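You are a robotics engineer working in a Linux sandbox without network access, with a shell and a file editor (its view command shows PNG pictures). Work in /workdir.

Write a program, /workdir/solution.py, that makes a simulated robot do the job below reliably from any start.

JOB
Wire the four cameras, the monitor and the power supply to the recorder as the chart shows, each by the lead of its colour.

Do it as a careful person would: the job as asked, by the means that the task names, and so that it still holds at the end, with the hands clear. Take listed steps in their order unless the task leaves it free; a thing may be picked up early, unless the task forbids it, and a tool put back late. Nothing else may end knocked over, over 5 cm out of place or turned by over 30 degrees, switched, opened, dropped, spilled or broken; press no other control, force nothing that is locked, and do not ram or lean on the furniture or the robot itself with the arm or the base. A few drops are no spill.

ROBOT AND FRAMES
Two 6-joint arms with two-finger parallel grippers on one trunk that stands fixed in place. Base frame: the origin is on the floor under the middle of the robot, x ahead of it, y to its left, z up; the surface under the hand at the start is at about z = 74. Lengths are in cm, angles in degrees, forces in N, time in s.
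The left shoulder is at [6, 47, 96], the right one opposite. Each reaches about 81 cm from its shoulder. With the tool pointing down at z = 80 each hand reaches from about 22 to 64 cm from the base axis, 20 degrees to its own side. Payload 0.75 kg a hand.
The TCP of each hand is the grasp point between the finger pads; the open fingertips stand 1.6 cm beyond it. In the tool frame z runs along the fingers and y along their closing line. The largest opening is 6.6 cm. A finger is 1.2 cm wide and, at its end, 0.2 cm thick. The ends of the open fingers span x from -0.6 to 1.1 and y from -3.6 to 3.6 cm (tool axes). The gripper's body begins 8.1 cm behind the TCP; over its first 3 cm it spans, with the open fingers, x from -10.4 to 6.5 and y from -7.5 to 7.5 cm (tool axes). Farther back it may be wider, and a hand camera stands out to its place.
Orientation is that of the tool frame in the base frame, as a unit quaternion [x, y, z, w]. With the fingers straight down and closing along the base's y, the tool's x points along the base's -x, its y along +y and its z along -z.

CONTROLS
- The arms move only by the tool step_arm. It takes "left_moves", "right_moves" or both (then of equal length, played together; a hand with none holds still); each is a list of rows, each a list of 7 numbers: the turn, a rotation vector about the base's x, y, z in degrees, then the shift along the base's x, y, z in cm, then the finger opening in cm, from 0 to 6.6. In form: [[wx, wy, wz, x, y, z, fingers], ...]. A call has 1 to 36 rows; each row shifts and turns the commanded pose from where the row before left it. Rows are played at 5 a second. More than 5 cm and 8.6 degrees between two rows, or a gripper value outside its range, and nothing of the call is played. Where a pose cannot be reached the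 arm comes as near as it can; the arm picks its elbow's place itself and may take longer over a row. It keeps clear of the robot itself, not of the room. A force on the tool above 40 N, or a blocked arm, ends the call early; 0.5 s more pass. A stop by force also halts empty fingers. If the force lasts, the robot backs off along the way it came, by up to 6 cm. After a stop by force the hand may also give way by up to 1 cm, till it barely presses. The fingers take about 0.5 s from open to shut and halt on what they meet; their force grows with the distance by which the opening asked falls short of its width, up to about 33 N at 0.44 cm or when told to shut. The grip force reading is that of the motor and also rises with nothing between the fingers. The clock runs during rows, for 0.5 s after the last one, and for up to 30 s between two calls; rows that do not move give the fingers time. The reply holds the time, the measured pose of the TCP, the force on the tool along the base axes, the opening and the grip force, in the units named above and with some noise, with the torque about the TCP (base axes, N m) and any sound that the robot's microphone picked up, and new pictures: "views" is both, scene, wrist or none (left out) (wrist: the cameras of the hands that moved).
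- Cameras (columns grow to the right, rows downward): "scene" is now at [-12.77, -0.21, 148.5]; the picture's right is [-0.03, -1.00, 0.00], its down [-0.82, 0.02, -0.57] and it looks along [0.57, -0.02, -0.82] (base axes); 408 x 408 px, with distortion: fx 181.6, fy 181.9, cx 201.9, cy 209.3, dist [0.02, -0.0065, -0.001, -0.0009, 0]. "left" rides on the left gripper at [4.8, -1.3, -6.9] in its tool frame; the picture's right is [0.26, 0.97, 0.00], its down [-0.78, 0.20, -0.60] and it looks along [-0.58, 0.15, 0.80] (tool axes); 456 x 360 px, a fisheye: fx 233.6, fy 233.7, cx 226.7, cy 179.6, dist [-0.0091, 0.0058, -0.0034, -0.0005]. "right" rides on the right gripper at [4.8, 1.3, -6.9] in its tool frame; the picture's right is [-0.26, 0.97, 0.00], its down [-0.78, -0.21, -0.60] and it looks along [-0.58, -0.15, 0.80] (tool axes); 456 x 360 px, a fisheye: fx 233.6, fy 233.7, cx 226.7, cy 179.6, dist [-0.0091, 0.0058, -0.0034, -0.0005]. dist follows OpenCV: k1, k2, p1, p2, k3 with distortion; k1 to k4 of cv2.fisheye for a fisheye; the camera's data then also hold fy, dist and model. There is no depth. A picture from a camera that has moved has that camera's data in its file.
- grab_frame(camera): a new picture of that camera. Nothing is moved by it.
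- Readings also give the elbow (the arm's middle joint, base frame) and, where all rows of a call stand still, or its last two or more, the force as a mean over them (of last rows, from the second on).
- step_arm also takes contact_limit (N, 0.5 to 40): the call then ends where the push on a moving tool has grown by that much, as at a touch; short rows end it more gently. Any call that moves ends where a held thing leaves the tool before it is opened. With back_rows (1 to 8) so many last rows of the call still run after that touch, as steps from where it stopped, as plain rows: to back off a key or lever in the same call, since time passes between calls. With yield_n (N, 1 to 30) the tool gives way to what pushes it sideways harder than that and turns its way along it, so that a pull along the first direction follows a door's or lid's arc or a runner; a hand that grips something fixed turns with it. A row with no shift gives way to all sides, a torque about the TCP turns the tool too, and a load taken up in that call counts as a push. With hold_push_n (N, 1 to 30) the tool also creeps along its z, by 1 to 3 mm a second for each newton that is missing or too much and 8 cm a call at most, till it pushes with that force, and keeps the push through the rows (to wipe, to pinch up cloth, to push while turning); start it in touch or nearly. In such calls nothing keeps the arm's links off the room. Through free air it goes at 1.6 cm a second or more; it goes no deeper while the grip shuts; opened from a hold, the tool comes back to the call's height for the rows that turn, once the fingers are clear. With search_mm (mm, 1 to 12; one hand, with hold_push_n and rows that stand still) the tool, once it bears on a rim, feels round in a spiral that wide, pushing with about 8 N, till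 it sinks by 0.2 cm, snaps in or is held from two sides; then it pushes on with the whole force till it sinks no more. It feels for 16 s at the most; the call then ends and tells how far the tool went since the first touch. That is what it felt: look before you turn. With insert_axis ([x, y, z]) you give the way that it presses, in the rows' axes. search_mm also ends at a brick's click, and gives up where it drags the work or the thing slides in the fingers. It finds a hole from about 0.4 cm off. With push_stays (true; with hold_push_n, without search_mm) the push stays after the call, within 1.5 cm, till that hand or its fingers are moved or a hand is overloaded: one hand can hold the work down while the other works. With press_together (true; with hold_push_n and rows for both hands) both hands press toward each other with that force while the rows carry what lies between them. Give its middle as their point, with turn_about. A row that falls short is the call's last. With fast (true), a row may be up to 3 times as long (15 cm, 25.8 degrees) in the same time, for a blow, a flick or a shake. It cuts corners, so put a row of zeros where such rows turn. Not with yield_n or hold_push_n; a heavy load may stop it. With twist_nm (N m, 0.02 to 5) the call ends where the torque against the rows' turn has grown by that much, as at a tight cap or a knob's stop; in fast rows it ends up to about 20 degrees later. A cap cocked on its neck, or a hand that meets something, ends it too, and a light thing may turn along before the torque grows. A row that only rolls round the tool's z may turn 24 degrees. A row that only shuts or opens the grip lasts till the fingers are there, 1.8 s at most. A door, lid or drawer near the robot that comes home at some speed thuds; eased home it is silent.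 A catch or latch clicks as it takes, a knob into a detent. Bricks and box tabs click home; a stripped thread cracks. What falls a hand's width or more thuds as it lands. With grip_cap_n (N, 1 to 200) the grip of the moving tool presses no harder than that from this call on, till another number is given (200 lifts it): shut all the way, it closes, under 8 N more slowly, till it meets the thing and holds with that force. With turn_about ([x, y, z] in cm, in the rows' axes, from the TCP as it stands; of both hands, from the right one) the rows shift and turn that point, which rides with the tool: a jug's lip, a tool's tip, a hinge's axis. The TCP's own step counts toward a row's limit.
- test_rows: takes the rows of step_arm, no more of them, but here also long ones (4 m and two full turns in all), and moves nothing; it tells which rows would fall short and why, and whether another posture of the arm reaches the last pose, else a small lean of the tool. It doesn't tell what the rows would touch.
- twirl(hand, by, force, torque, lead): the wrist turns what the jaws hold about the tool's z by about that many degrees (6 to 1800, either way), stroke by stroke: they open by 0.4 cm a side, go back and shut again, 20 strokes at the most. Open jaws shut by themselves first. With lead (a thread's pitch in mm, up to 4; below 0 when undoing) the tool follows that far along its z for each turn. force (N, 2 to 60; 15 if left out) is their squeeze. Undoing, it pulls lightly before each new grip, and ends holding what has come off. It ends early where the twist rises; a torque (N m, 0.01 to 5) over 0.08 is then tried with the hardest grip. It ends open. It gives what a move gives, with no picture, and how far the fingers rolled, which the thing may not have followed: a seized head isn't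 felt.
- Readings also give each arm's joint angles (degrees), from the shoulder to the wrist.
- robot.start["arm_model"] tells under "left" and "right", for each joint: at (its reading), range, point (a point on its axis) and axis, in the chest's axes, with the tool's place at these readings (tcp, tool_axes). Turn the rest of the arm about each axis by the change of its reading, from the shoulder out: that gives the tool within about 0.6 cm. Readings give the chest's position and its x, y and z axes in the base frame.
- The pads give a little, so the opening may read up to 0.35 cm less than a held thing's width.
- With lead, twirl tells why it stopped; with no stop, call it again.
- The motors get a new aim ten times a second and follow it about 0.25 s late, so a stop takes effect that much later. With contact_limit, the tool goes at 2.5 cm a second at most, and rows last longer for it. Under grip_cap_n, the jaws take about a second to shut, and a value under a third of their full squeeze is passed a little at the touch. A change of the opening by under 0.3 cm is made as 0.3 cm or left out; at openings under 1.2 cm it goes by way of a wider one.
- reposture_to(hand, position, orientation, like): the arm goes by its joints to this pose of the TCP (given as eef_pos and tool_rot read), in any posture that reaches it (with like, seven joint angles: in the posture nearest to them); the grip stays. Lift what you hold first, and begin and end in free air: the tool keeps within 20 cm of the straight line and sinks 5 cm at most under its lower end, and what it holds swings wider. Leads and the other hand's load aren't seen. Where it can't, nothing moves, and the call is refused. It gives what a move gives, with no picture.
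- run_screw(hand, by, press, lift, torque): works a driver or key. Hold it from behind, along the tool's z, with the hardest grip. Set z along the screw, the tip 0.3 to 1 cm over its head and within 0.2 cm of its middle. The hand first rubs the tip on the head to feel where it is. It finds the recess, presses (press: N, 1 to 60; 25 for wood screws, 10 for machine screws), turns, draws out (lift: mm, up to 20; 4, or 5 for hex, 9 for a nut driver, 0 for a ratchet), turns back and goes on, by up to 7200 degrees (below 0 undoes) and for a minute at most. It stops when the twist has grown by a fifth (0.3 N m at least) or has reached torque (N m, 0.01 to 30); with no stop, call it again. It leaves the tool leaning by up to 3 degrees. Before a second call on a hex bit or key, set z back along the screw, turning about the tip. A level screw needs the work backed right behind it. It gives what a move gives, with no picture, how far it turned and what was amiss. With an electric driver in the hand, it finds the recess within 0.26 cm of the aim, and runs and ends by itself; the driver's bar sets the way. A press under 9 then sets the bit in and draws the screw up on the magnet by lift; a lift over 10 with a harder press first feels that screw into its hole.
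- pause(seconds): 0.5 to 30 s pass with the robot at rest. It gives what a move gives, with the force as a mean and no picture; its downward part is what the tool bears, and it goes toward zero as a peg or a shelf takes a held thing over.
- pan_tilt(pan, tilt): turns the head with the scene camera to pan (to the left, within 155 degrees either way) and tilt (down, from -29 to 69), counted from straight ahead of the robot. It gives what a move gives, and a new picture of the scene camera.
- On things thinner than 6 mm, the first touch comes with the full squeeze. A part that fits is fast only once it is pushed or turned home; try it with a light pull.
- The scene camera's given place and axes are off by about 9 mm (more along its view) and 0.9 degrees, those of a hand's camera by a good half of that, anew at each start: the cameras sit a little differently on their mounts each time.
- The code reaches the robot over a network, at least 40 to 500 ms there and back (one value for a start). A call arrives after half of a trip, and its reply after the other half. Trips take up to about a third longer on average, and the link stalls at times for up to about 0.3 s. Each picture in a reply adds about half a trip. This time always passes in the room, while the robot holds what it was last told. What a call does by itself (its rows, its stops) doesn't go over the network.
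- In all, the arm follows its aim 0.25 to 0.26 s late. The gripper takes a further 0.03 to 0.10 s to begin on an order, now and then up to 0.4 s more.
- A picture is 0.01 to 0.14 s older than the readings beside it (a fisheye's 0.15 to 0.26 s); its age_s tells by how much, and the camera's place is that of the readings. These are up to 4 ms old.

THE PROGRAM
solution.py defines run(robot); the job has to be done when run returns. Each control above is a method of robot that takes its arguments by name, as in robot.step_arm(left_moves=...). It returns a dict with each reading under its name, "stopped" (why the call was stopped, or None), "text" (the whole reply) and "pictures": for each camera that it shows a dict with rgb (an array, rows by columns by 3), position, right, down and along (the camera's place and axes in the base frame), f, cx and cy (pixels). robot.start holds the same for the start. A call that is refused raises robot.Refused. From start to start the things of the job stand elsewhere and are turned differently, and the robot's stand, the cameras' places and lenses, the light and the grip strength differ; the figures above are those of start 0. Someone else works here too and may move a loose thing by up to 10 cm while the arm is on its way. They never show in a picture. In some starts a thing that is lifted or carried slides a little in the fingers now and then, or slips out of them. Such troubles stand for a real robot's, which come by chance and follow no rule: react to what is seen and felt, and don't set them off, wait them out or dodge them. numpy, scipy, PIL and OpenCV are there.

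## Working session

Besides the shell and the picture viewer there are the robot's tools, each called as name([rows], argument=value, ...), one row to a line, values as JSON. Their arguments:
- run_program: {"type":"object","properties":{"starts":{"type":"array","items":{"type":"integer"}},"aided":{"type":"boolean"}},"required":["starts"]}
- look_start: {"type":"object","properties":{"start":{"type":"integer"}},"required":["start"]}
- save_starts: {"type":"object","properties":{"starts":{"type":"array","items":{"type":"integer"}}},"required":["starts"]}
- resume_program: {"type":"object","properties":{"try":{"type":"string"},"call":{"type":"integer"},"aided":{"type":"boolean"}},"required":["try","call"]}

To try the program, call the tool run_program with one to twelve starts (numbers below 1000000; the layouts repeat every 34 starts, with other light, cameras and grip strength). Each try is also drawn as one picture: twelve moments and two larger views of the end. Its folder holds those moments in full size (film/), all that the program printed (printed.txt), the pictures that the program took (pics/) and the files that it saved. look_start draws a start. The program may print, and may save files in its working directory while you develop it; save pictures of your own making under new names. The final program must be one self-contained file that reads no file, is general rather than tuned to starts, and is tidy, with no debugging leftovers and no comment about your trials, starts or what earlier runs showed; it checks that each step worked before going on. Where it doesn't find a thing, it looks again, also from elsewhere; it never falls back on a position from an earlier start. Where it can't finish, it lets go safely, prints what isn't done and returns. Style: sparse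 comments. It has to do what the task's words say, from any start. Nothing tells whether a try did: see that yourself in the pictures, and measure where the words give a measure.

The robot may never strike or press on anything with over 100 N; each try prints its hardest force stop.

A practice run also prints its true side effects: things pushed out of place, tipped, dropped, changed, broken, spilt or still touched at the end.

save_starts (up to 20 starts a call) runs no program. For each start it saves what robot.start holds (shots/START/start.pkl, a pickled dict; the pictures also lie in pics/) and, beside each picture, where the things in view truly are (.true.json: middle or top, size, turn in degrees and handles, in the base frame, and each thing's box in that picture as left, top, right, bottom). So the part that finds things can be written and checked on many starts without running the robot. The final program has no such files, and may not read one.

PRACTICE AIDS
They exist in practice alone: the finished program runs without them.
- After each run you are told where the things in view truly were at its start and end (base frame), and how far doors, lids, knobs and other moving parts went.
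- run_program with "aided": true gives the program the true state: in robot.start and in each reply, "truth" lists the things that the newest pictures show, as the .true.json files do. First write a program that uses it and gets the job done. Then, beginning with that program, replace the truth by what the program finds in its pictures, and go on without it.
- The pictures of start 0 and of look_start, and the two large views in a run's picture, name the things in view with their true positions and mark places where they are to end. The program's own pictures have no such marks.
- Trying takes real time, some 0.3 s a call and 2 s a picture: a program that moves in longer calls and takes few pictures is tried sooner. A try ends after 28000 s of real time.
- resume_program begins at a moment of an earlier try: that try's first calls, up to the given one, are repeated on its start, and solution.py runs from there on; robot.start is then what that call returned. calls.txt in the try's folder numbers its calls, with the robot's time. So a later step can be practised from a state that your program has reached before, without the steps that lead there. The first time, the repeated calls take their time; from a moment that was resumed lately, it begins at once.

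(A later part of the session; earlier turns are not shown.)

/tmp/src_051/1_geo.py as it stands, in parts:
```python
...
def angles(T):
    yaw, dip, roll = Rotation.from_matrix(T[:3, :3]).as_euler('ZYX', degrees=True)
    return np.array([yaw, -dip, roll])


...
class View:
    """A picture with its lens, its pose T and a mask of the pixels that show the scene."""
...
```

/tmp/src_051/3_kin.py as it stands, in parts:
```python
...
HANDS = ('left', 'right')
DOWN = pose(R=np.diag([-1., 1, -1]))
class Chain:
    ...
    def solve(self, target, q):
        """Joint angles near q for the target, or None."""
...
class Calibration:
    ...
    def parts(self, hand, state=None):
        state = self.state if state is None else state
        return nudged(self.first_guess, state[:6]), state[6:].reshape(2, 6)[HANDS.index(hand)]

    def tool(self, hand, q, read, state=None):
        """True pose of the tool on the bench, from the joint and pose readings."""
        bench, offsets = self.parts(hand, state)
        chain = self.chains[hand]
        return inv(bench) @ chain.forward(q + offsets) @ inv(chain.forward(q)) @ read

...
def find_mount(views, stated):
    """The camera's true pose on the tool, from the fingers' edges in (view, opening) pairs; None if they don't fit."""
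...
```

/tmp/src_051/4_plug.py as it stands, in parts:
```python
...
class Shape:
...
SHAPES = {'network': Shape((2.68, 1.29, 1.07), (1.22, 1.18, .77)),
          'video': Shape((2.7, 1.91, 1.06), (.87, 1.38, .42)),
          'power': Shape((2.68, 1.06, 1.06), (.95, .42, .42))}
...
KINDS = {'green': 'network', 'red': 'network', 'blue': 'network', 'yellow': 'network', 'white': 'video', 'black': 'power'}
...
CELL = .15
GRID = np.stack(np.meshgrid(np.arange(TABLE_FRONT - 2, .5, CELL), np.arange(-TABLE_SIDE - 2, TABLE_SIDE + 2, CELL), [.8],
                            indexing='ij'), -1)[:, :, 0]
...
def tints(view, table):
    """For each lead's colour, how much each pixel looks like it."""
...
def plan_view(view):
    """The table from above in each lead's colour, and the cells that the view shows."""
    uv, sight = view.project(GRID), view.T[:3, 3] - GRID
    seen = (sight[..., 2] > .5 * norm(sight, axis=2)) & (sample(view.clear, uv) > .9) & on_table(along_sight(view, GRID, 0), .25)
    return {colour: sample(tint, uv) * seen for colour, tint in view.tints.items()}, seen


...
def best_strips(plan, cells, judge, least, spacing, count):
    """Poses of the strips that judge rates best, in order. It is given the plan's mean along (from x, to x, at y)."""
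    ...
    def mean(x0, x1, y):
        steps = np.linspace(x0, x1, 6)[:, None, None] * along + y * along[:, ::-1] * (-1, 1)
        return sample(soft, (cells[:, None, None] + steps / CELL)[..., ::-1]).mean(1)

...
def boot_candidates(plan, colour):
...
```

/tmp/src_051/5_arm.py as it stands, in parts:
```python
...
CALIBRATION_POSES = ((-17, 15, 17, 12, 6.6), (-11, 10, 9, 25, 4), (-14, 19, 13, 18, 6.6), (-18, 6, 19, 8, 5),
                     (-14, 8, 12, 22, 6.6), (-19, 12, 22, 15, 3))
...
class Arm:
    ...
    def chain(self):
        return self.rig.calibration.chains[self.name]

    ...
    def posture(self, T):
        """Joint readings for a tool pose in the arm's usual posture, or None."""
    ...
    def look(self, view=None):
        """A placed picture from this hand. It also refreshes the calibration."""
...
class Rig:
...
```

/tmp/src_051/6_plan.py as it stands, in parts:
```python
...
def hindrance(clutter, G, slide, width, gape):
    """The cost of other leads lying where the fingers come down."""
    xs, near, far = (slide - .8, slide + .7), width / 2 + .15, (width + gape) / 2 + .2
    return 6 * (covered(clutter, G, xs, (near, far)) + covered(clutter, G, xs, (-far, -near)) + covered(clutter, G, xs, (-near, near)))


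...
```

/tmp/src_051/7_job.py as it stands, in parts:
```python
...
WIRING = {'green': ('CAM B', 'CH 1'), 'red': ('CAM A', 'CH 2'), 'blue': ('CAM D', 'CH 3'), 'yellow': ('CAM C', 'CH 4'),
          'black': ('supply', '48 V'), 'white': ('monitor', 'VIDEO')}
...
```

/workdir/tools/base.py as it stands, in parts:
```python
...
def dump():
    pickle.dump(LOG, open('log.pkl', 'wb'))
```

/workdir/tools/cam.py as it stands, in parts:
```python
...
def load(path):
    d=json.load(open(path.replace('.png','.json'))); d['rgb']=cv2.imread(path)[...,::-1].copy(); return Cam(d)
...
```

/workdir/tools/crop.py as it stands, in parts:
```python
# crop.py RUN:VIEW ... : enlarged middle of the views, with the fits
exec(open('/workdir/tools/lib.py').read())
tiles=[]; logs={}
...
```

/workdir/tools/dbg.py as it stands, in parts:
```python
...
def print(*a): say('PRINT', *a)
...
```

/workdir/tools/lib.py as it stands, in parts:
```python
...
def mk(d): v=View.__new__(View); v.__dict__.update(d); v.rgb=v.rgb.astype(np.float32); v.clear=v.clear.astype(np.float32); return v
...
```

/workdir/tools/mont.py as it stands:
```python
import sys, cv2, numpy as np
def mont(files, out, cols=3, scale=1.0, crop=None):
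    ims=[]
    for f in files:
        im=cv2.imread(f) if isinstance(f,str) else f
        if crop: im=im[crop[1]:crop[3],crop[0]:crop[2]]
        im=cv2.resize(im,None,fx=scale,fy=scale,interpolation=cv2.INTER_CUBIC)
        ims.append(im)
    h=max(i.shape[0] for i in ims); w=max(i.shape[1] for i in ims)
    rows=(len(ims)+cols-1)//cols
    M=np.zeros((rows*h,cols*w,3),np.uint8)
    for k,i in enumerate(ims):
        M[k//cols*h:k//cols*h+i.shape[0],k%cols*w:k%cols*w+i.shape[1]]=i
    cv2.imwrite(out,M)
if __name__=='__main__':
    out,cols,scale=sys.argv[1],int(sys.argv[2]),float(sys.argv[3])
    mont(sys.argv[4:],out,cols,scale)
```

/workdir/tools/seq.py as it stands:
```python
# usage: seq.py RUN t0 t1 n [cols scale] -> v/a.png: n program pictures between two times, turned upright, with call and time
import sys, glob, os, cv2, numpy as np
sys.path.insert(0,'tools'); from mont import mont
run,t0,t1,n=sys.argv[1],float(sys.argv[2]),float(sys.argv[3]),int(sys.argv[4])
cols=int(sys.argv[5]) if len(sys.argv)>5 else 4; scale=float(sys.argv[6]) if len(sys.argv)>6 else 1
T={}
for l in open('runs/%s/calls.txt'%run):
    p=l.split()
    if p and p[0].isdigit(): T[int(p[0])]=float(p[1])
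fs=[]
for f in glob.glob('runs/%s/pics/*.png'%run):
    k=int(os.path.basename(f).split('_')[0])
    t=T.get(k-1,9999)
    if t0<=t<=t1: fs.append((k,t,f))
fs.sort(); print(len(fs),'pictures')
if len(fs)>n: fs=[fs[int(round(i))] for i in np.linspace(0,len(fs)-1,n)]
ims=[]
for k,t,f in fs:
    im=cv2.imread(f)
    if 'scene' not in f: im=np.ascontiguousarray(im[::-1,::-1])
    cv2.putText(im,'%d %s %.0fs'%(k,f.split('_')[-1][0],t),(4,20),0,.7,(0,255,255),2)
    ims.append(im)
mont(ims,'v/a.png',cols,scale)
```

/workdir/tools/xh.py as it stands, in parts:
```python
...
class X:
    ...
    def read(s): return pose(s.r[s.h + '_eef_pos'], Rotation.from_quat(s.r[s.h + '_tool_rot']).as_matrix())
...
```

View /workdir/v/a.png

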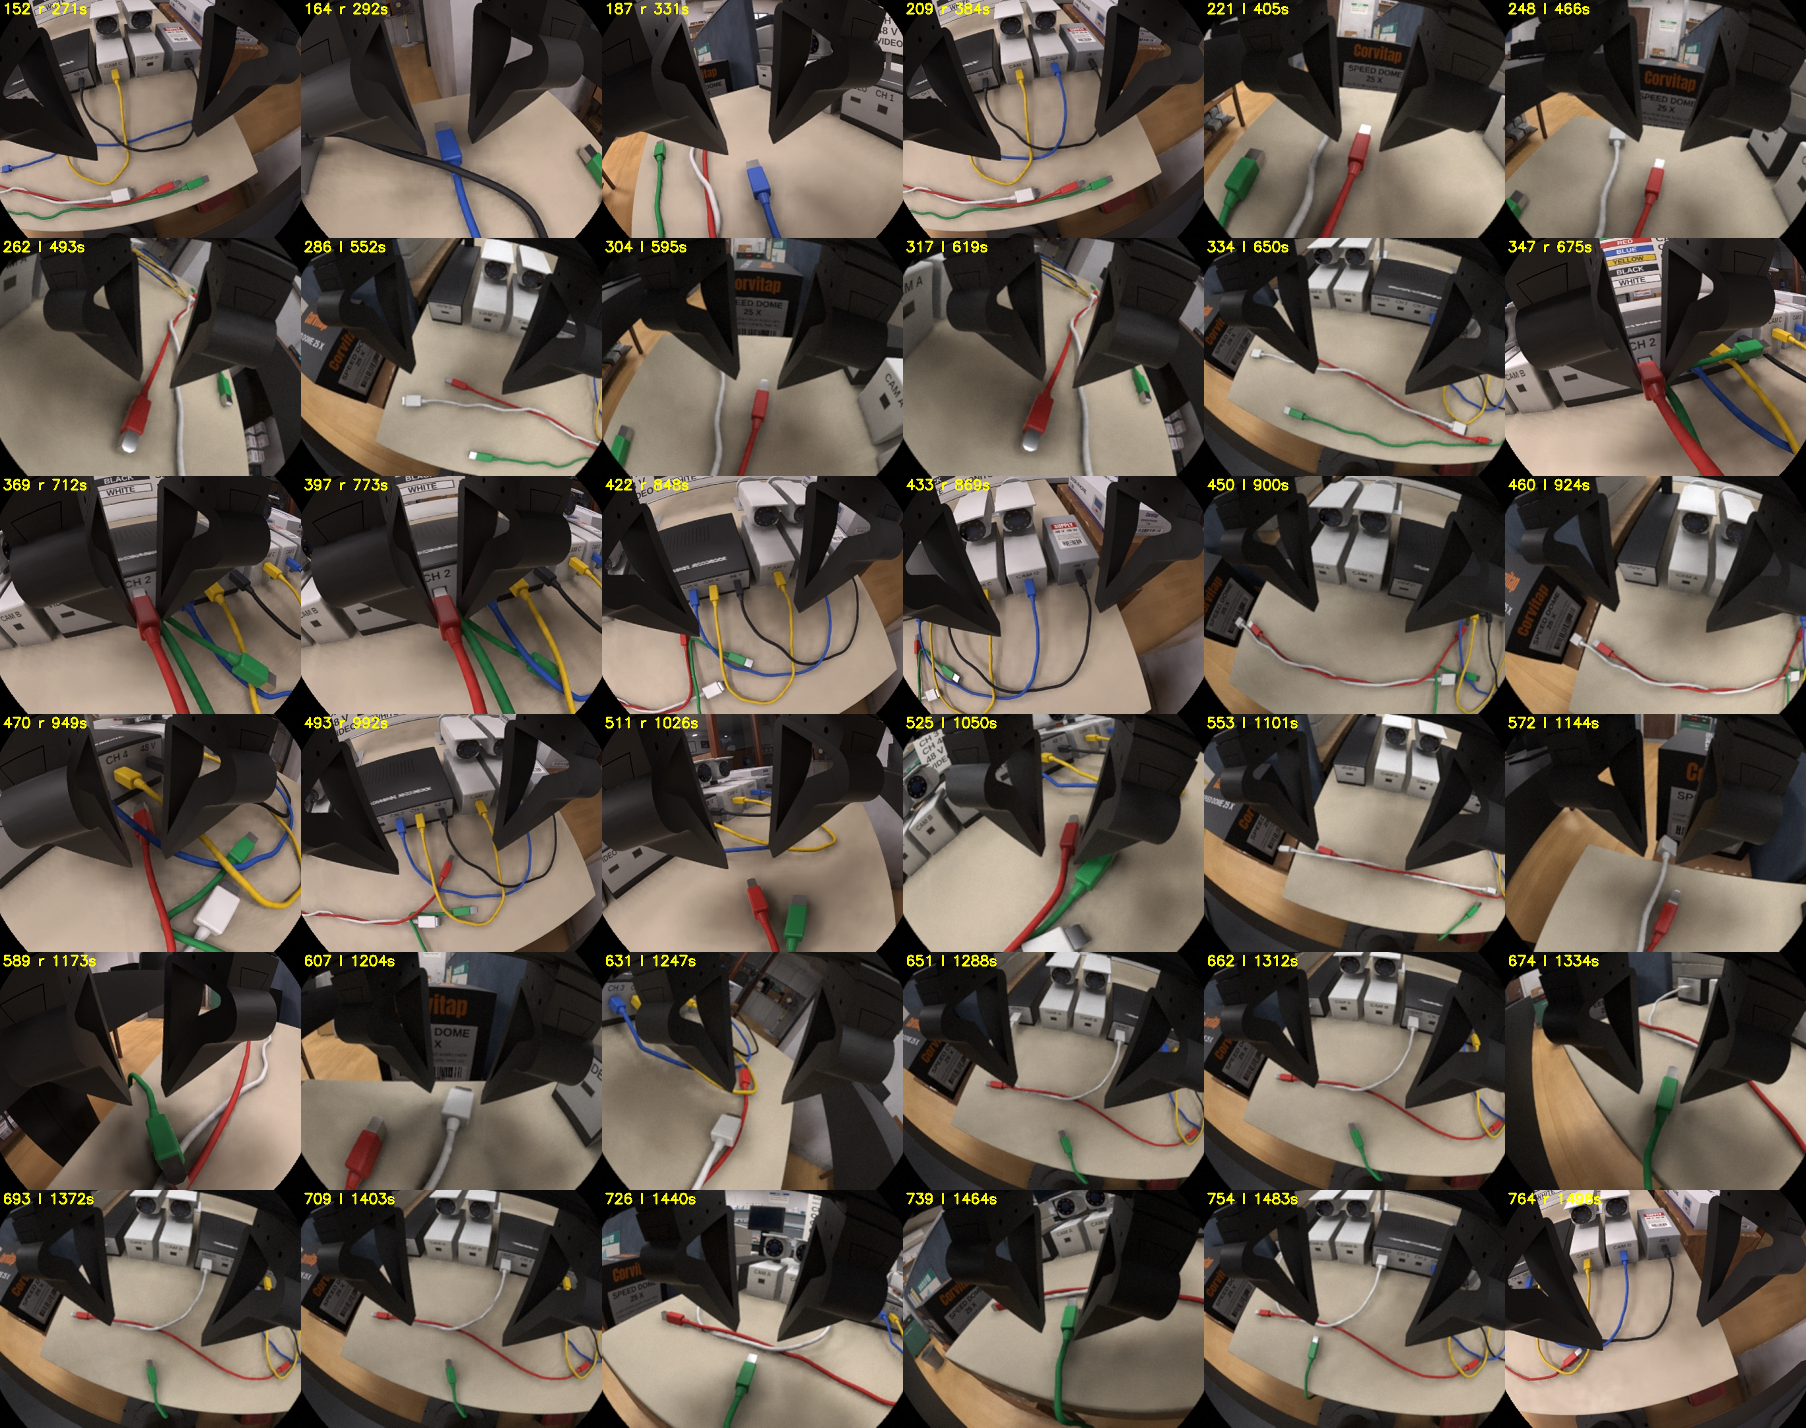

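```bash
cd /workdir; cat src/3_kin.py; sed -n 1,110p src/1_geo.py; cat tools/lib.py; cat runs/051_start113/pics/005_left.json
```

```text
# ---------------------------------------------------------------- kinematics and calibration

HANDS = ('left', 'right')
DOWN = pose(R=np.diag([-1., 1, -1]))


class Chain:
    """An arm's six joints, in the base frame."""

    def __init__(self, start, hand):
        model = start['arm_model'][hand]
        chest = pose(start['chest position'], np.array(start['chest axes'], float).T)
        self.used = [i for i, axis in enumerate(model['axis']) if any(axis)]
        self.at, self.range, axes, points = (np.array(model[k], float)[self.used] for k in ('at', 'range', 'axis', 'point'))
        self.axes = axes / norm(axes, axis=1, keepdims=True) @ chest[:3, :3].T
        self.points = mapped(chest, points)
        u, _, vt = np.linalg.svd(np.array(model['tool_axes'], float).T)
        self.tool = chest @ pose(model['tcp'], u @ vt)

    def forward(self, q, jacobian=False):
        R, p, axes, points = np.eye(3), np.zeros(3), [], []
        for angle, axis, point in zip(q - self.at, self.axes, self.points):
            axes.append(R @ axis)
            points.append(R @ point + p)
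            step = turn(axis * angle)
            R, p = R @ step, p + R @ (point - step @ point)
        T = pose(p, R) @ self.tool
        if not jacobian:
            return T
        return T, np.c_[np.cross(axes, T[:3, 3] - np.array(points)) * np.pi / 180, axes].T

    def solve(self, target, q):
        """Joint angles near q for the target, or None."""
        scale = np.array([1, 1, 1, .3, .3, .3])
        for _ in range(40):
            T, J = self.forward(q, True)
            e, J = gap(T, target) * scale, J * scale[:, None]
            if norm(e) < .004:
                return q
            step = J.T @ np.linalg.solve(J @ J.T + 2e-5 * np.eye(6), e)
            q = q + step * min(1, 25 / abs(step).max())
        return None


class Calibration:
    """Kalman filter for the bench's pose in the base frame and for the offsets of both arms' joints."""

    JOINT_SD = (2, 1.5, 1.5, 3.5, 3, 3.5)
    LOOSE = np.diag(np.array([.12, .12, .12, .35, .35, .35]) ** 2)

    def __init__(self, start, bench):
        self.chains = {hand: Chain(start, hand) for hand in HANDS}
        self.first_guess = bench
        self.state = np.zeros(18)
        self.cov = np.diag(np.r_[1.5, 1.5, .4, .2, .2, 1, self.JOINT_SD, self.JOINT_SD] ** 2)

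    def parts(self, hand, state=None):
        state = self.state if state is None else state
        return nudged(self.first_guess, state[:6]), state[6:].reshape(2, 6)[HANDS.index(hand)]

    def tool(self, hand, q, read, state=None):
        """True pose of the tool on the bench, from the joint and pose readings."""
        bench, offsets = self.parts(hand, state)
        chain = self.chains[hand]
        return inv(bench) @ chain.forward(q + offsets) @ inv(chain.forward(q)) @ read

    def joints(self, hand, T, q):
        """Joint readings near q that bring the tool to T on the bench, or None."""
        bench, offsets = self.parts(hand)
        q = self.chains[hand].solve(bench @ T, q + offsets)
        return None if q is None else q - offsets

    def fit(self, view, hand, q, read, mount):
        """Places a hand's view by the bench's edges and learns from it. Gives the tool's pose and the edges found."""
        guess = self.tool(hand, q, read)
        J = slopes(lambda s: gap(guess, self.tool(hand, q, read, s)), self.state)
        prior = J @ self.cov @ J.T + self.LOOSE
        to_camera = lambda x: inv(nudged(guess, x) @ mount)
        sight = (guess @ mount)[:3, 3] - BENCH[:, :3]
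        edges = BENCH[(BENCH[:, 0] < 0) | (-sight[:, 0] > .25 * norm(sight, axis=1))]
        x, cov, agree, shown = align(view, edges, to_camera, prior)
        info, unsure = inv(prior), np.trace(prior[3:, 3:]) > 4
        needed = max(70, .65 * shown.sum(), min(120, .82 * shown.sum())) if unsure else max(25, .45 * shown.sum())
        if agree.sum() < needed or x @ info @ x > 30:
            return guess, 0
        gain = self.cov @ J.T @ info
        self.state = self.state + gain @ x
        self.cov = self.cov - gain @ (prior - cov) @ gain.T
        return nudged(guess, x), int(agree.sum())


def find_mount(views, stated):
    """The camera's true pose on the tool, from the fingers' edges in (view, opening) pairs; None if they don't fit."""
    prior = np.diag(np.array([.45, .35, .45, .35, .35, .35]) ** 2)
    to_camera = lambda x: inv(nudged(stated, x))
    fits = []
    for view, width in views:
        E = finger_edges(width)
        x, cov, agree, _ = align(view, E, to_camera, prior, 4000)
        fits.append((agree.sum(), x, inv(cov)))
    most, best, _ = max(fits, key=lambda f: f[0])
    fits = [f for f in fits if norm(f[1][:3] - best[:3]) < .3]
    H = sum(f[2] for f in fits) - (len(fits) - 1) * inv(prior)
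    return nudged(stated, np.linalg.solve(H, sum(f[2] @ f[1] for f in fits))) if most >= 45 else None


def mask_fingers(view, mount, width):
    for piece, side in itertools.product(FINGER, (1, -1)):
        view.blank(mapped(inv(mount), (piece + (0, width / 2, 0)) * (1, side, 1)))


def find_bench(view):
    """Rough pose of the bench from the head's picture, by the coloured bars of the chart; None if it isn't there."""
    tint = view.rgb / (view.rgb.sum(2, keepdims=True) + 30)
    tint = tint - tint.mean(2, keepdims=True)
    x, y = np.meshgrid(np.arange(30, 70, .5), np.arange(-30, 30, .5))
    origins = np.stack([x, y, np.full_like(x, 74)], -1).reshape(-1, 1, 3)
    bars = np.array([[(0, s, 3.6 * i) for s in (-7.4, -6.5, -5.6, 5.6, 6.5, 7.4)] for i in range(1, 5)])
    beyond = bars[:, [0, -1]] * (1, 9.1 / 7.4, 1)
    colour = lambda P: norm(sample(tint, view.project(origins + mapped(CHART, P.reshape(-1, 3)))), axis=2)
    score = np.minimum(colour(bars), .15).reshape(len(origins), 4, -1).mean(2).min(1) - colour(beyond).mean(1)
    if score.max() < .02:
        return None
    guess = pose(origins[score.argmax(), 0])
    prior = np.diag(np.array([2, 1, 1, .7, .7, 1]) ** 2)
    to_camera = lambda z: inv(view.T) @ nudged(guess, z)
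    z, _, agree, _ = align(view, BENCH, to_camera, prior)
    return facing(guess[:3, 3] + (z[0], z[1], 0), z[5] / 2) if agree.sum() > 100 else None
"""Wires the cameras, the monitor and the supply to the recorder.

Lengths are in cm and angles in degrees. Poses are 4x4 matrices in the bench frame: its origin lies on
the table under the middle of the recorder's face, x points into the devices, y to the left, z up.
"""
import contextlib
import itertools

import cv2
import numpy as np
from numpy.linalg import inv, norm
from scipy.spatial.transform import Rotation

RNG = np.random.default_rng(0)
GREY = (1 / 3, 1 / 3, 1 / 3)


# ---------------------------------------------------------------- geometry

def turn(w):
    return cv2.Rodrigues(np.radians(np.array(w, float)))[0]


def pose(p=(0, 0, 0), R=np.eye(3)):
    T = np.eye(4)
    T[:3, :3], T[:3, 3] = R, p
    return T


def facing(p=(0, 0, 0), yaw=0., rise=0., roll=0.):
    """Pose whose x axis points along yaw and rises by rise."""
    return pose(p, turn((0, 0, yaw)) @ turn((0, -rise, 0)) @ turn((roll, 0, 0)))


def angles(T):
    yaw, dip, roll = Rotation.from_matrix(T[:3, :3]).as_euler('ZYX', degrees=True)
    return np.array([yaw, -dip, roll])


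def nudged(T, x):
    return pose(T[:3, 3] + x[:3], turn(x[3:]) @ T[:3, :3])


def shifted(T, d):
    return pose(T[:3, 3] + d, T[:3, :3])


def gap(A, B):
    """The nudge that takes A to B."""
    w = Rotation.from_matrix(B[:3, :3] @ A[:3, :3].T).as_rotvec(degrees=True)
    return np.r_[B[:3, 3] - A[:3, 3], w]


def mapped(T, P):
    return np.asarray(P, float) @ T[:3, :3].T + T[:3, 3]


def ramp(v, low, high):
    return np.clip((v - low) / (high - low), 0, 1)


def wrap(a, period=360):
    return (a + period / 2) % period - period / 2


def slopes(f, x, h=1e-3):
    f0 = f(x)
    return np.stack([(f(x + d) - f0) / h for d in np.eye(len(x)) * h], -1)


def sample(img, uv):
    flat = uv.reshape(-1, 2).astype(np.float32)
    grid = np.r_[flat, np.zeros((1024 - len(flat) % 1024, 2), np.float32)].reshape(-1, 1024, 2)
    out = cv2.remap(img, grid, None, cv2.INTER_LINEAR, borderMode=cv2.BORDER_CONSTANT)
    return out.reshape((-1,) + img.shape[2:])[:len(flat)].reshape(uv.shape[:-1] + img.shape[2:])


class View:
    """A picture with its lens, its pose T and a mask of the pixels that show the scene."""

    def __init__(self, pic):
        self.rgb = pic['rgb'].astype(np.float32)
        u, _, vt = np.linalg.svd(np.array([pic['right'], pic['down'], pic['along']], float).T)
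        self.stated = self.T = pose(pic['position'], u @ vt)
        self.f, self.c = np.array([pic['f'], pic['fy']]), np.array([pic['cx'], pic['cy']])
        self.k, self.fisheye = np.array(pic['dist'], float), pic['model'] == 'fisheye'
        h, w = self.rgb.shape[:2]
        y, x = np.mgrid[:h, :w]
        inside = (x > 1) & (y > 1) & (x < w - 2) & (y < h - 2)
        if self.fisheye:
            inside &= np.hypot(x - self.c[0], y - self.c[1]) < 1.02 * self.f[0]
        self.clear = inside.astype(np.float32)

    def pixels(self, Q):
        k = self.k
        if self.fisheye:
            r = np.hypot(Q[..., 0], Q[..., 1]) + 1e-12
            a = np.minimum(np.arctan2(r, Q[..., 2]), 1.6)
            a2 = a * a
            m = Q[..., :2] * (a * (1 + a2 * (k[0] + a2 * (k[1] + a2 * (k[2] + a2 * k[3])))) / r)[..., None]
        else:
            x, y = (np.clip(Q[..., i] / np.maximum(Q[..., 2], 1e-6), -2, 2) for i in (0, 1))
            r2 = x * x + y * y
            g = 1 + r2 * (k[0] + r2 * (k[1] + r2 * k[4]))
            m = np.stack([x * g + 2 * k[2] * x * y + k[3] * (r2 + 2 * x * x),
                          y * g + k[2] * (r2 + 2 * y * y) + 2 * k[3] * x * y], -1)
        return m * self.f + self.c

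    def project(self, P):
        return self.pixels(mapped(inv(self.T), P))
import glob, pickle, sys, time
sys.path.insert(0,'/workdir/tools')
for _f in sorted(glob.glob('/workdir/src/[1-8]_*.py')): exec(compile(open(_f).read(),_f,'exec'))
from mont import mont
np.set_printoptions(precision=2,suppress=True,linewidth=190)
def rd(r,h):
    return np.delete(np.array(r[h+'_joint angles'],float),2), pose(r[h+'_eef_pos'],Rotation.from_quat(r[h+'_tool_rot']).as_matrix())
def draw(v,P,ok=None,s=2,im=None,col=(0,255,0),gamma=1,mask=False):
    if im is None:
        a=255*(v.rgb/255)**gamma
        if mask: a=a+(1-v.clear[...,None])*np.array([0,0,60])
        im=cv2.resize(np.clip(a,0,255).astype(np.uint8)[...,::-1],None,fx=s,fy=s,interpolation=cv2.INTER_CUBIC)
    for i,u in enumerate((v.project(P)+.5)*s-.5 if len(P) else []):
        if abs(u).max()<5000: cv2.circle(im,(int(round(u[0])),int(round(u[1]))),1 if s>1.5 else 0,col if ok is None or ok[i] else (0,0,255),-1)
    return im
def replay(path,calib=None):
    """calibrated views of a log: list of (k,hand,view,toolpose,width,n)"""
    L=pickle.load(open(path,'rb')); s=L[0][1]
    if 'arm_model' not in s: s=calib; L=[('',s)]+L
    C=Calibration(s,find_bench(View(s['pictures']['scene']))); last=dict(s); raw=[]
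    for k,(tag,r) in enumerate(L):
        last.update({a:b for a,b in r.items() if a!='pictures'})
        for h in HANDS:
            if h in r.get('pictures',{}): raw.append((k,h,r['pictures'][h],*rd(last,h),last[h+'_grip_width']))
    mounts={}
    for h in HANDS:
        R=[x for x in raw if x[1]==h]; mounts[h]=find_mount([(View(x[2]),x[5]) for x in R if x[5]>3][:5],inv(R[0][4])@View(R[0][2]).stated)
    out=[]
    for rep in (0,1):
        out=[]
        for k,h,pic,q,T,w in raw:
            v=View(pic); mask_fingers(v,mounts[h],w); P,n=C.fit(v,h,q,T,mounts[h]); v.T=P@mounts[h]; out.append((k,h,v,P,w,n))
    return C,mounts,out
def mk(d): v=View.__new__(View); v.__dict__.update(d); v.rgb=v.rgb.astype(np.float32); v.clear=v.clear.astype(np.float32); return v
def truth(st):
    import json
    return {(t['name'],tuple(t['centre'])):t for c in ('scene','left','right') for t in json.load(open(f'/workdir/shots/{st}/pics/000_{c}.true.json'))['things'] if 'plug' in t['name']}.values()
def crop(v,T,sh,s=4,half=170,ok=None,E=None,gamma=.7):
    if E is None: E=sh.edges(mapped(inv(T),v.T[:3,3]))
    im=np.pad(draw(v,mapped(T,E[:,:3]),ok,s=s,gamma=gamma),((half,half),(half,half),(0,0)))
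    x,y=np.clip(v.project(T[:3,3]),0,(455,359))*s; x,y=int(x),int(y); return im[y:y+2*half,x:x+2*half]
{"position": [27.1, 7.32, 96.38], "right": [-0.2393, 0.9699, -0.043], "down": [0.6431, 0.1915, 0.7414], "along": [0.7274, 0.1497, -0.6697], "f": 233.6, "cx": 226.7, "cy": 179.6, "fy": 233.7, "dist": [-0.0091, 0.0058, -0.0034, -0.0005], "model": "fisheye", "age_s": 0.188}
```

save_starts(starts=[112,113,114,119,140])

```text
shots/112: start.pkl, pics/000_scene.true.json, pics/000_right.true.json, pics/000_left.true.json
shots/113: start.pkl, pics/000_scene.true.json, pics/000_right.true.json, pics/000_left.true.json
shots/114: start.pkl, pics/000_scene.true.json, pics/000_right.true.json, pics/000_left.true.json
shots/119: start.pkl, pics/000_scene.true.json, pics/000_right.true.json, pics/000_left.true.json
shots/140: start.pkl, pics/000_scene.true.json, pics/000_right.true.json, pics/000_left.true.json
```

```bash
cd /workdir && cat > tools/offl.py <<'EOF'
# usage: offl.py RUN START -> /tmp/sv_RUN.pkl: the placed survey views of a run made with the final build
exec(open('/workdir/tools/lib.py').read())
import json, os
run, st = sys.argv[1], sys.argv[2]
S = pickle.load(open('/workdir/shots/%s/start.pkl' % st, 'rb'))
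class R: start = S
rig = Rig(R)
fs = sorted(glob.glob('/workdir/runs/%s/pics/*.png' % run), key=lambda f: int(os.path.basename(f).split('_')[0]))
out = []; seen = {}
for arm in rig.arms:
    first = View(S['pictures'][arm.name]); arm.stated_mount = inv(arm.read) @ first.stated; arm.table = np.array([170., 160, 150]); seen[arm.name] = [(first, arm.width)]
for f in fs:
    k, cam = os.path.basename(f)[:-4].split('_'); k = int(k)
    if k == 0 or cam == 'scene': continue
    pic = json.load(open(f[:-3] + 'json')); pic['rgb'] = cv2.imread(f)[..., ::-1]
    arm = rig.arms[HANDS.index(cam)]; v = View(pic); arm.read = v.stated @ inv(arm.stated_mount)
    q = arm.posture(inv(rig.calibration.parts(cam)[0]) @ arm.read)
    q = None if q is None else arm.chain.solve(arm.read, q)
    if q is None: continue
    arm.q = q
    yaw, rise, roll = angles(arm.tool @ DOWN); survey = arm.tool[2, 3] > 14 and rise < -2
    if not survey and len(seen[cam]) < 7 and k < 24 and not any(o[1] == cam for o in out):
        arm.width = CALIBRATION_POSES[len(seen[cam]) - 1][4]; seen[cam].append((v, arm.width)); arm.mount = find_mount(seen[cam], arm.stated_mount)
        if arm.mount is not None: c = v.clear.copy(); arm.look(v); v.clear = c
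    elif survey:
        arm.width = 6.6; arm.look(v); d = {a: x for a, x in v.__dict__.items() if a != 'tints'}; d['rgb'] = d['rgb'].astype(np.uint8); d['clear'] = d['clear'].astype(np.uint8); d['table'] = arm.table
        out.append((k, cam, d))
print(run, len(out), [(k, d['edges']) for k, _, d in out][:12])
pickle.dump(out, open('/tmp/sv_%s.pkl' % run, 'wb'))
EOF
(python3 tools/offl.py 051_start112 112; python3 tools/offl.py 051_start114 114) & (python3 tools/offl.py 051_start113 113; python3 tools/offl.py 051_start140 140; python3 tools/offl.py 051_start119 119); wait; ls runs/*/log.pkl | tr '\n' ' '
```

```text
051_start113 128 [(10, 96), (19, 83), (22, 122), (26, 138), (30, 69), (62, 134), (91, 112), (94, 139), (98, 61), (127, 84), (142, 101), (169, 99)]
051_start112 340 [(10, 106), (19, 78), (22, 118), (26, 145), (30, 87), (47, 113), (77, 90), (93, 140), (120, 103), (124, 146), (128, 54), (144, 55)]
051_start140 240 [(10, 96), (19, 83), (22, 121), (26, 135), (30, 52), (60, 156), (91, 101), (95, 133), (99, 75), (124, 98), (152, 87), (156, 136)]
051_start114 44 [(10, 97), (19, 76), (21, 112), (25, 138), (29, 91), (47, 120), (75, 93), (92, 166), (120, 97), (124, 139), (127, 51), (157, 137)]
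051_start119 42 [(10, 108), (19, 75), (21, 118), (25, 150), (29, 71), (57, 95), (88, 148), (92, 107), (94, 43), (121, 152), (123, 128), (139, 169)]
runs/004_start0/log.pkl runs/005_start0/log.pkl runs/006_start0/log.pkl runs/006_start31/log.pkl runs/006_start4/log.pkl runs/006_start7/log.pkl runs/007_start0/log.pkl runs/008_start34/log.pkl runs/011_start34/log.pkl runs/011_start7/log.pkl runs/015_start13/log.pkl runs/015_start27/log.pkl runs/015_start3/log.pkl runs/019_start0/log.pkl runs/019_start10/log.pkl runs/019_start13/log.pkl runs/019_start20/log.pkl runs/019_start21/log.pkl runs/019_start24/log.pkl runs/019_start3/log.pkl runs/019_start31/log.pkl runs/019_start32/log.pkl runs/019_start4/log.pkl runs/019_start6/log.pkl runs/019_start7/log.pkl runs/028_start13/log.pkl runs/028_start4/log.pkl runs/028_start6/log.pkl runs/033_start0/log.pkl runs/033_start13/log.pkl runs/033_start31/log.pkl runs/033_start4/log.pkl runs/033_start6/log.pkl runs/033_start7/log.pkl runs/037_start0/log.pkl runs/037_start10/log.pkl runs/037_start13/log.pkl runs/037_start20/log.pkl runs/037_start21/log.pkl runs/037_start24/log.pkl runs/037_start27/log.pkl runs/037_start3/log.pkl runs/037_start31/log.pkl runs/037_start4/log.pkl runs/037_start6/log.pkl runs/037_start7/log.pkl runs/038_start0/log.pkl runs/038_start1/log.pkl runs/038_start11/log.pkl runs/038_start12/log.pkl runs/038_start14/log.pkl runs/038_start2/log.pkl runs/038_start31/log.pkl runs/038_start4/log.pkl runs/038_start5/log.pkl runs/038_start6/log.pkl runs/038_start8/log.pkl runs/038_start9/log.pkl runs/040_start15/log.pkl runs/040_start16/log.pkl runs/040_start17/log.pkl runs/040_start18/log.pkl runs/040_start19/log.pkl runs/040_start22/log.pkl runs/040_start23/log.pkl runs/040_start25/log.pkl runs/040_start26/log.pkl runs/040_start28/log.pkl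 runs/040_start31/log.pkl runs/040_start9/log.pkl runs/046_start0/log.pkl runs/046_start11/log.pkl runs/046_start18/log.pkl runs/046_start26/log.pkl runs/046_start29/log.pkl runs/046_start30/log.pkl runs/046_start31/log.pkl runs/046_start32/log.pkl runs/046_start33/log.pkl runs/046_start6/log.pkl runs/046_start65/log.pkl runs/046_start9/log.pkl 
```

```bash
cd /workdir && cat > /tmp/ex.py <<'EOF'
exec(open('/workdir/tools/lib.py').read())
for f in sorted(glob.glob('runs/03[78]*/log.pkl')+glob.glob('runs/04[06]*/log.pkl')):
    L=pickle.load(open(f,'rb')); out=[]
    for k,e in enumerate(L):
        T=e['view']['T']@inv(e['mount'])
        if T[2,3]>14 and angles(T@DOWN)[1]<-2: out.append((k,e['hand'],e['view']))
    pickle.dump(out,open('/tmp/sv_%s.pkl'%f.split('/')[1],'wb'))
EOF
python3 /tmp/ex.py; cat > tools/plans.py <<'EOF'
exec(open('/workdir/tools/lib.py').read())
PAINT = {'green': (0, 200, 0), 'red': (0, 0, 255), 'blue': (255, 90, 0), 'yellow': (0, 220, 255), 'white': (255, 255, 255), 'black': (0, 0, 0)}
def surveys(run):
    for k, h, d in pickle.load(open('/tmp/sv_%s.pkl' % run, 'rb')):
        v = mk(d); v.tints = tints(v, d['table']); yield k, h, v
def blank(): return {c: np.zeros(GRID.shape[:2], np.float32) for c in WIRING}
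def merge(P, v):
    plans, seen = plan_view(v)
    for c in P: P[c][seen] = plans[c][seen]
    return seen
def paint(P, seen=None, text='', s=1):
    im = np.full(GRID.shape, 130.)
    if seen is not None: im[~seen] = 90
    for c in P: im += (np.array(PAINT[c]) - im) * P[c][..., None]
    im = cv2.resize(np.ascontiguousarray(im[::-1, ::-1]).astype(np.uint8), None, fx=s, fy=s, interpolation=cv2.INTER_NEAREST)
    im = np.pad(im, ((30, 2), (2, 2), (0, 0)))
    for i, t in enumerate(text.split('\n')): cv2.putText(im, t, (4, 12 + 14 * i), 0, .42, (0, 255, 255), 1)
    return im
EOF
cat > /tmp/p1.py <<'EOF'
exec(open('/workdir/tools/plans.py').read())
ims=[]
for run,upto in (('051_start112',(26,124,200,290,360)),('051_start113',(26,98,294,319,376)),('051_start140',(26,156,212,290,340))):
    P=blank(); S=np.zeros(GRID.shape[:2],bool); upto=list(upto); last=0
    for k,h,v in surveys(run):
        if upto and k>upto[0]: ims.append(paint(P,S,'%s %d'%(run,last))); upto.pop(0)
        if not upto: break
        S|=merge(P,v); last=k
mont(ims,'v/a.png',3,1.1)
EOF
python3 /tmp/p1.py
```

```text
(no output)
```

View /workdir/v/a.png

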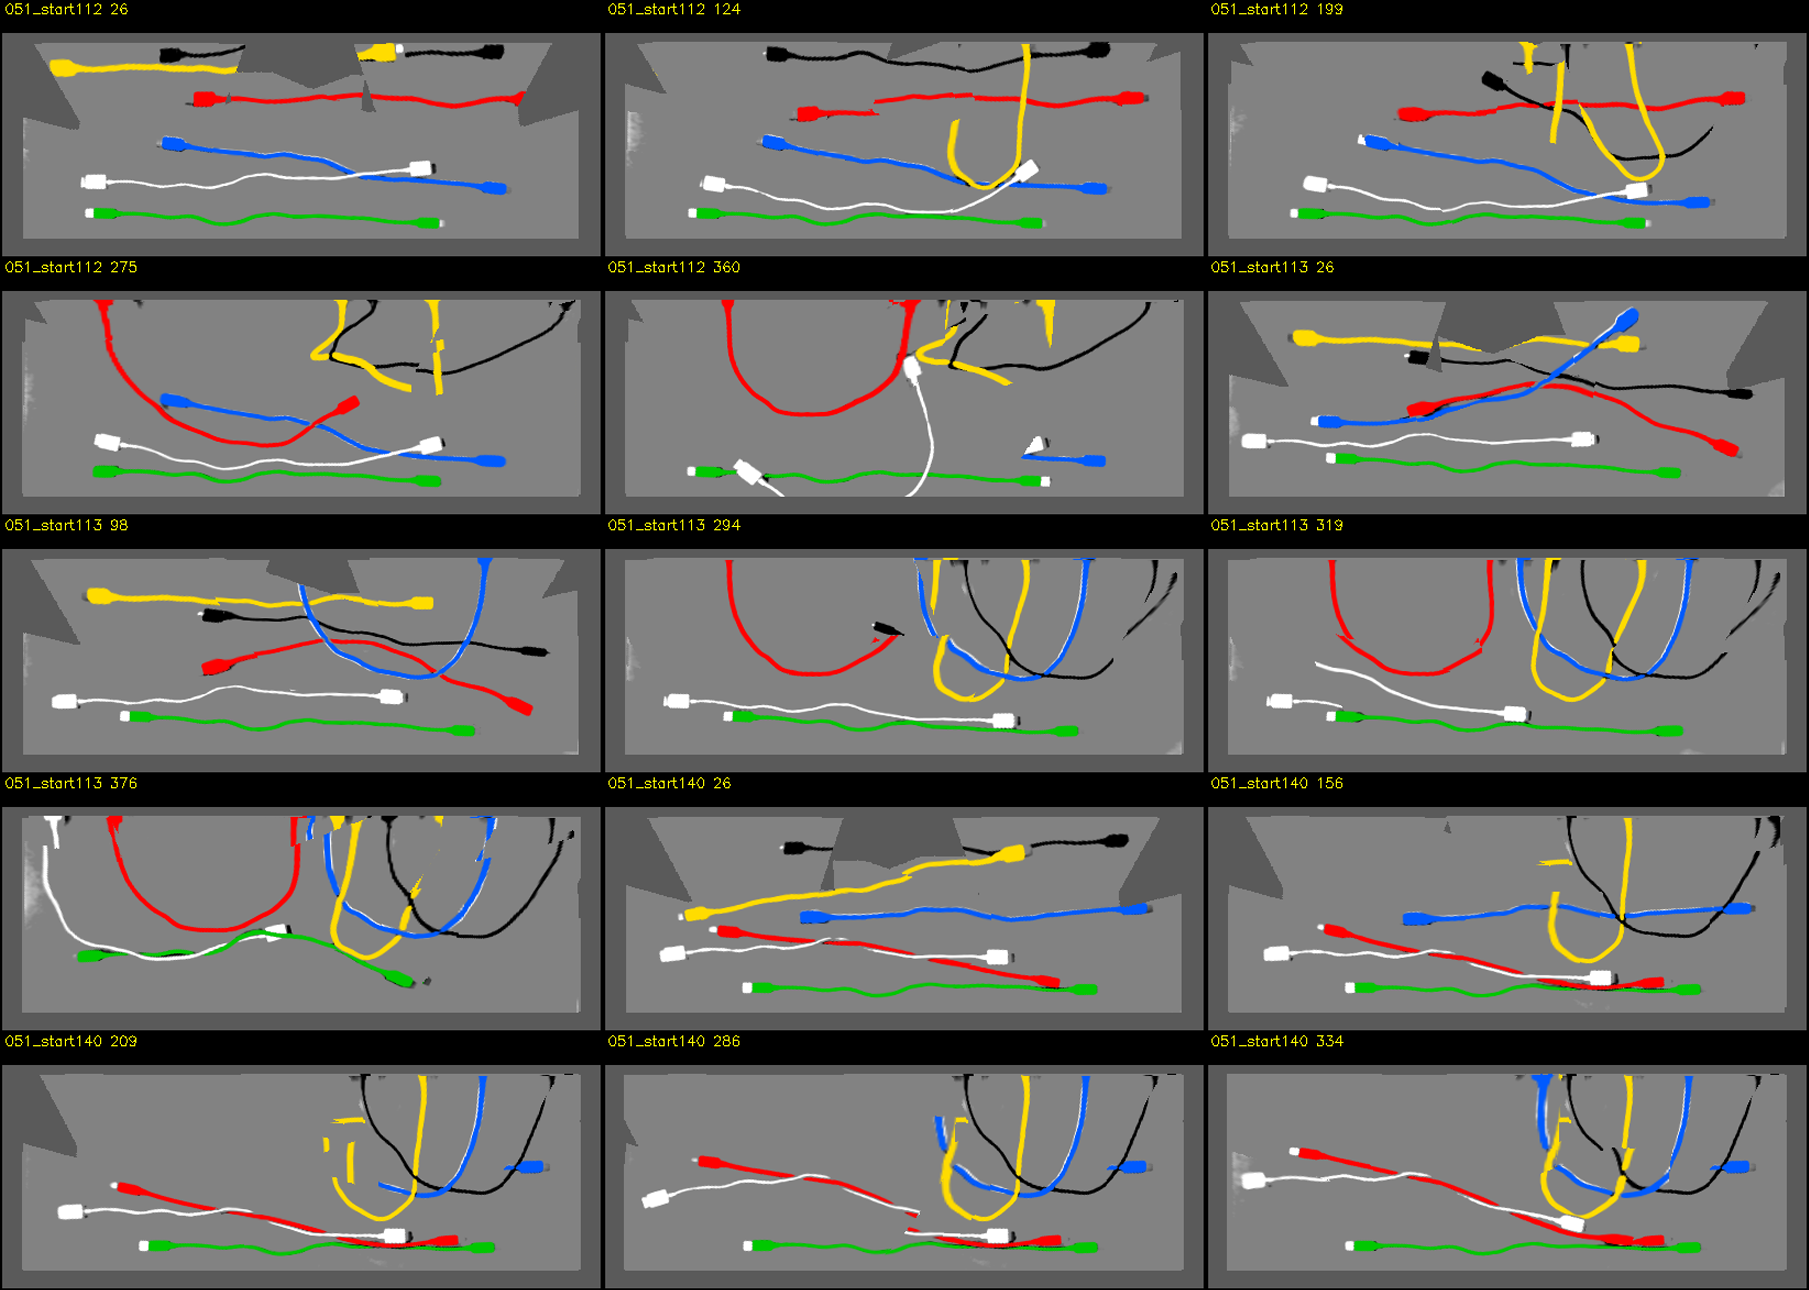

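```bash
cd /workdir && cat > /tmp/p2.py <<'EOF'
exec(open('/workdir/tools/plans.py').read())
def crossings(under, over, least=.5):
    def judge(mean):
        return np.max([np.minimum(mean(a, b, 0), mean(-b, -a, 0)) for a, b in ((.7, 2), (1.6, 3.2))], 0) - mean(-.2, .2, 0)
    near = (cv2.blur(over, (3, 3)) > .7) & (cv2.blur(under, (25, 25)) > .02)
    S = []
    def j(mean): s = judge(mean); S.append(s.max()); return s
    return best_strips(under, np.argwhere(near), j, least, 4, 3), max(S, default=0)
import glob
runs = sys.argv[1:]
ims=[]
for run in runs:
    P=blank(); S=np.zeros(GRID.shape[:2],bool)
    for i,(k,h,v) in enumerate(surveys(run)):
        S|=merge(P,v)
        if i==3: break
    txt=[]; marks=[]; t=time.time()
    for a in P:
        for b in P:
            if a!=b:
                c,s=crossings(P[a],P[b])
                if s>.35: txt.append('%s/%s %.2f'%(b[:3],a[:3],s)); marks+=[(T,b) for T in c]
    t2=[]
    for a in P:
        for G in boot_candidates(P[a],a)[:2]:
            for b in P:
                h=hindrance(P[b],G,0,SHAPES[KINDS[a]].boot[1],1.3)/6
                if b!=a and h>.08: t2.append('%s>%s%+d %.2f'%(b[:3],a[:3],G[1,3],h))
    im=paint(P,S,run[4:]+' '+' '.join(txt)+'\n'+' '.join(t2))
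    for T,b in marks:
        i,j=((T[:2,3]-GRID[0,0,:2])/CELL).astype(int); cv2.circle(im,(GRID.shape[1]-1-j+2,GRID.shape[0]-1-i+30),12,PAINT[b],1)
    ims.append(im)
print(time.time()-t)
mont(ims,'v/a.png',3,1.1)
EOF
python3 /tmp/p2.py 046_start0 038_start1 038_start2 037_start3 038_start4 038_start5 046_start6 037_start7 038_start8 046_start9 037_start10 046_start11 038_start12 037_start13 038_start14 040_start15 040_start16 040_start17
```

```text
0.20499086380004883
```

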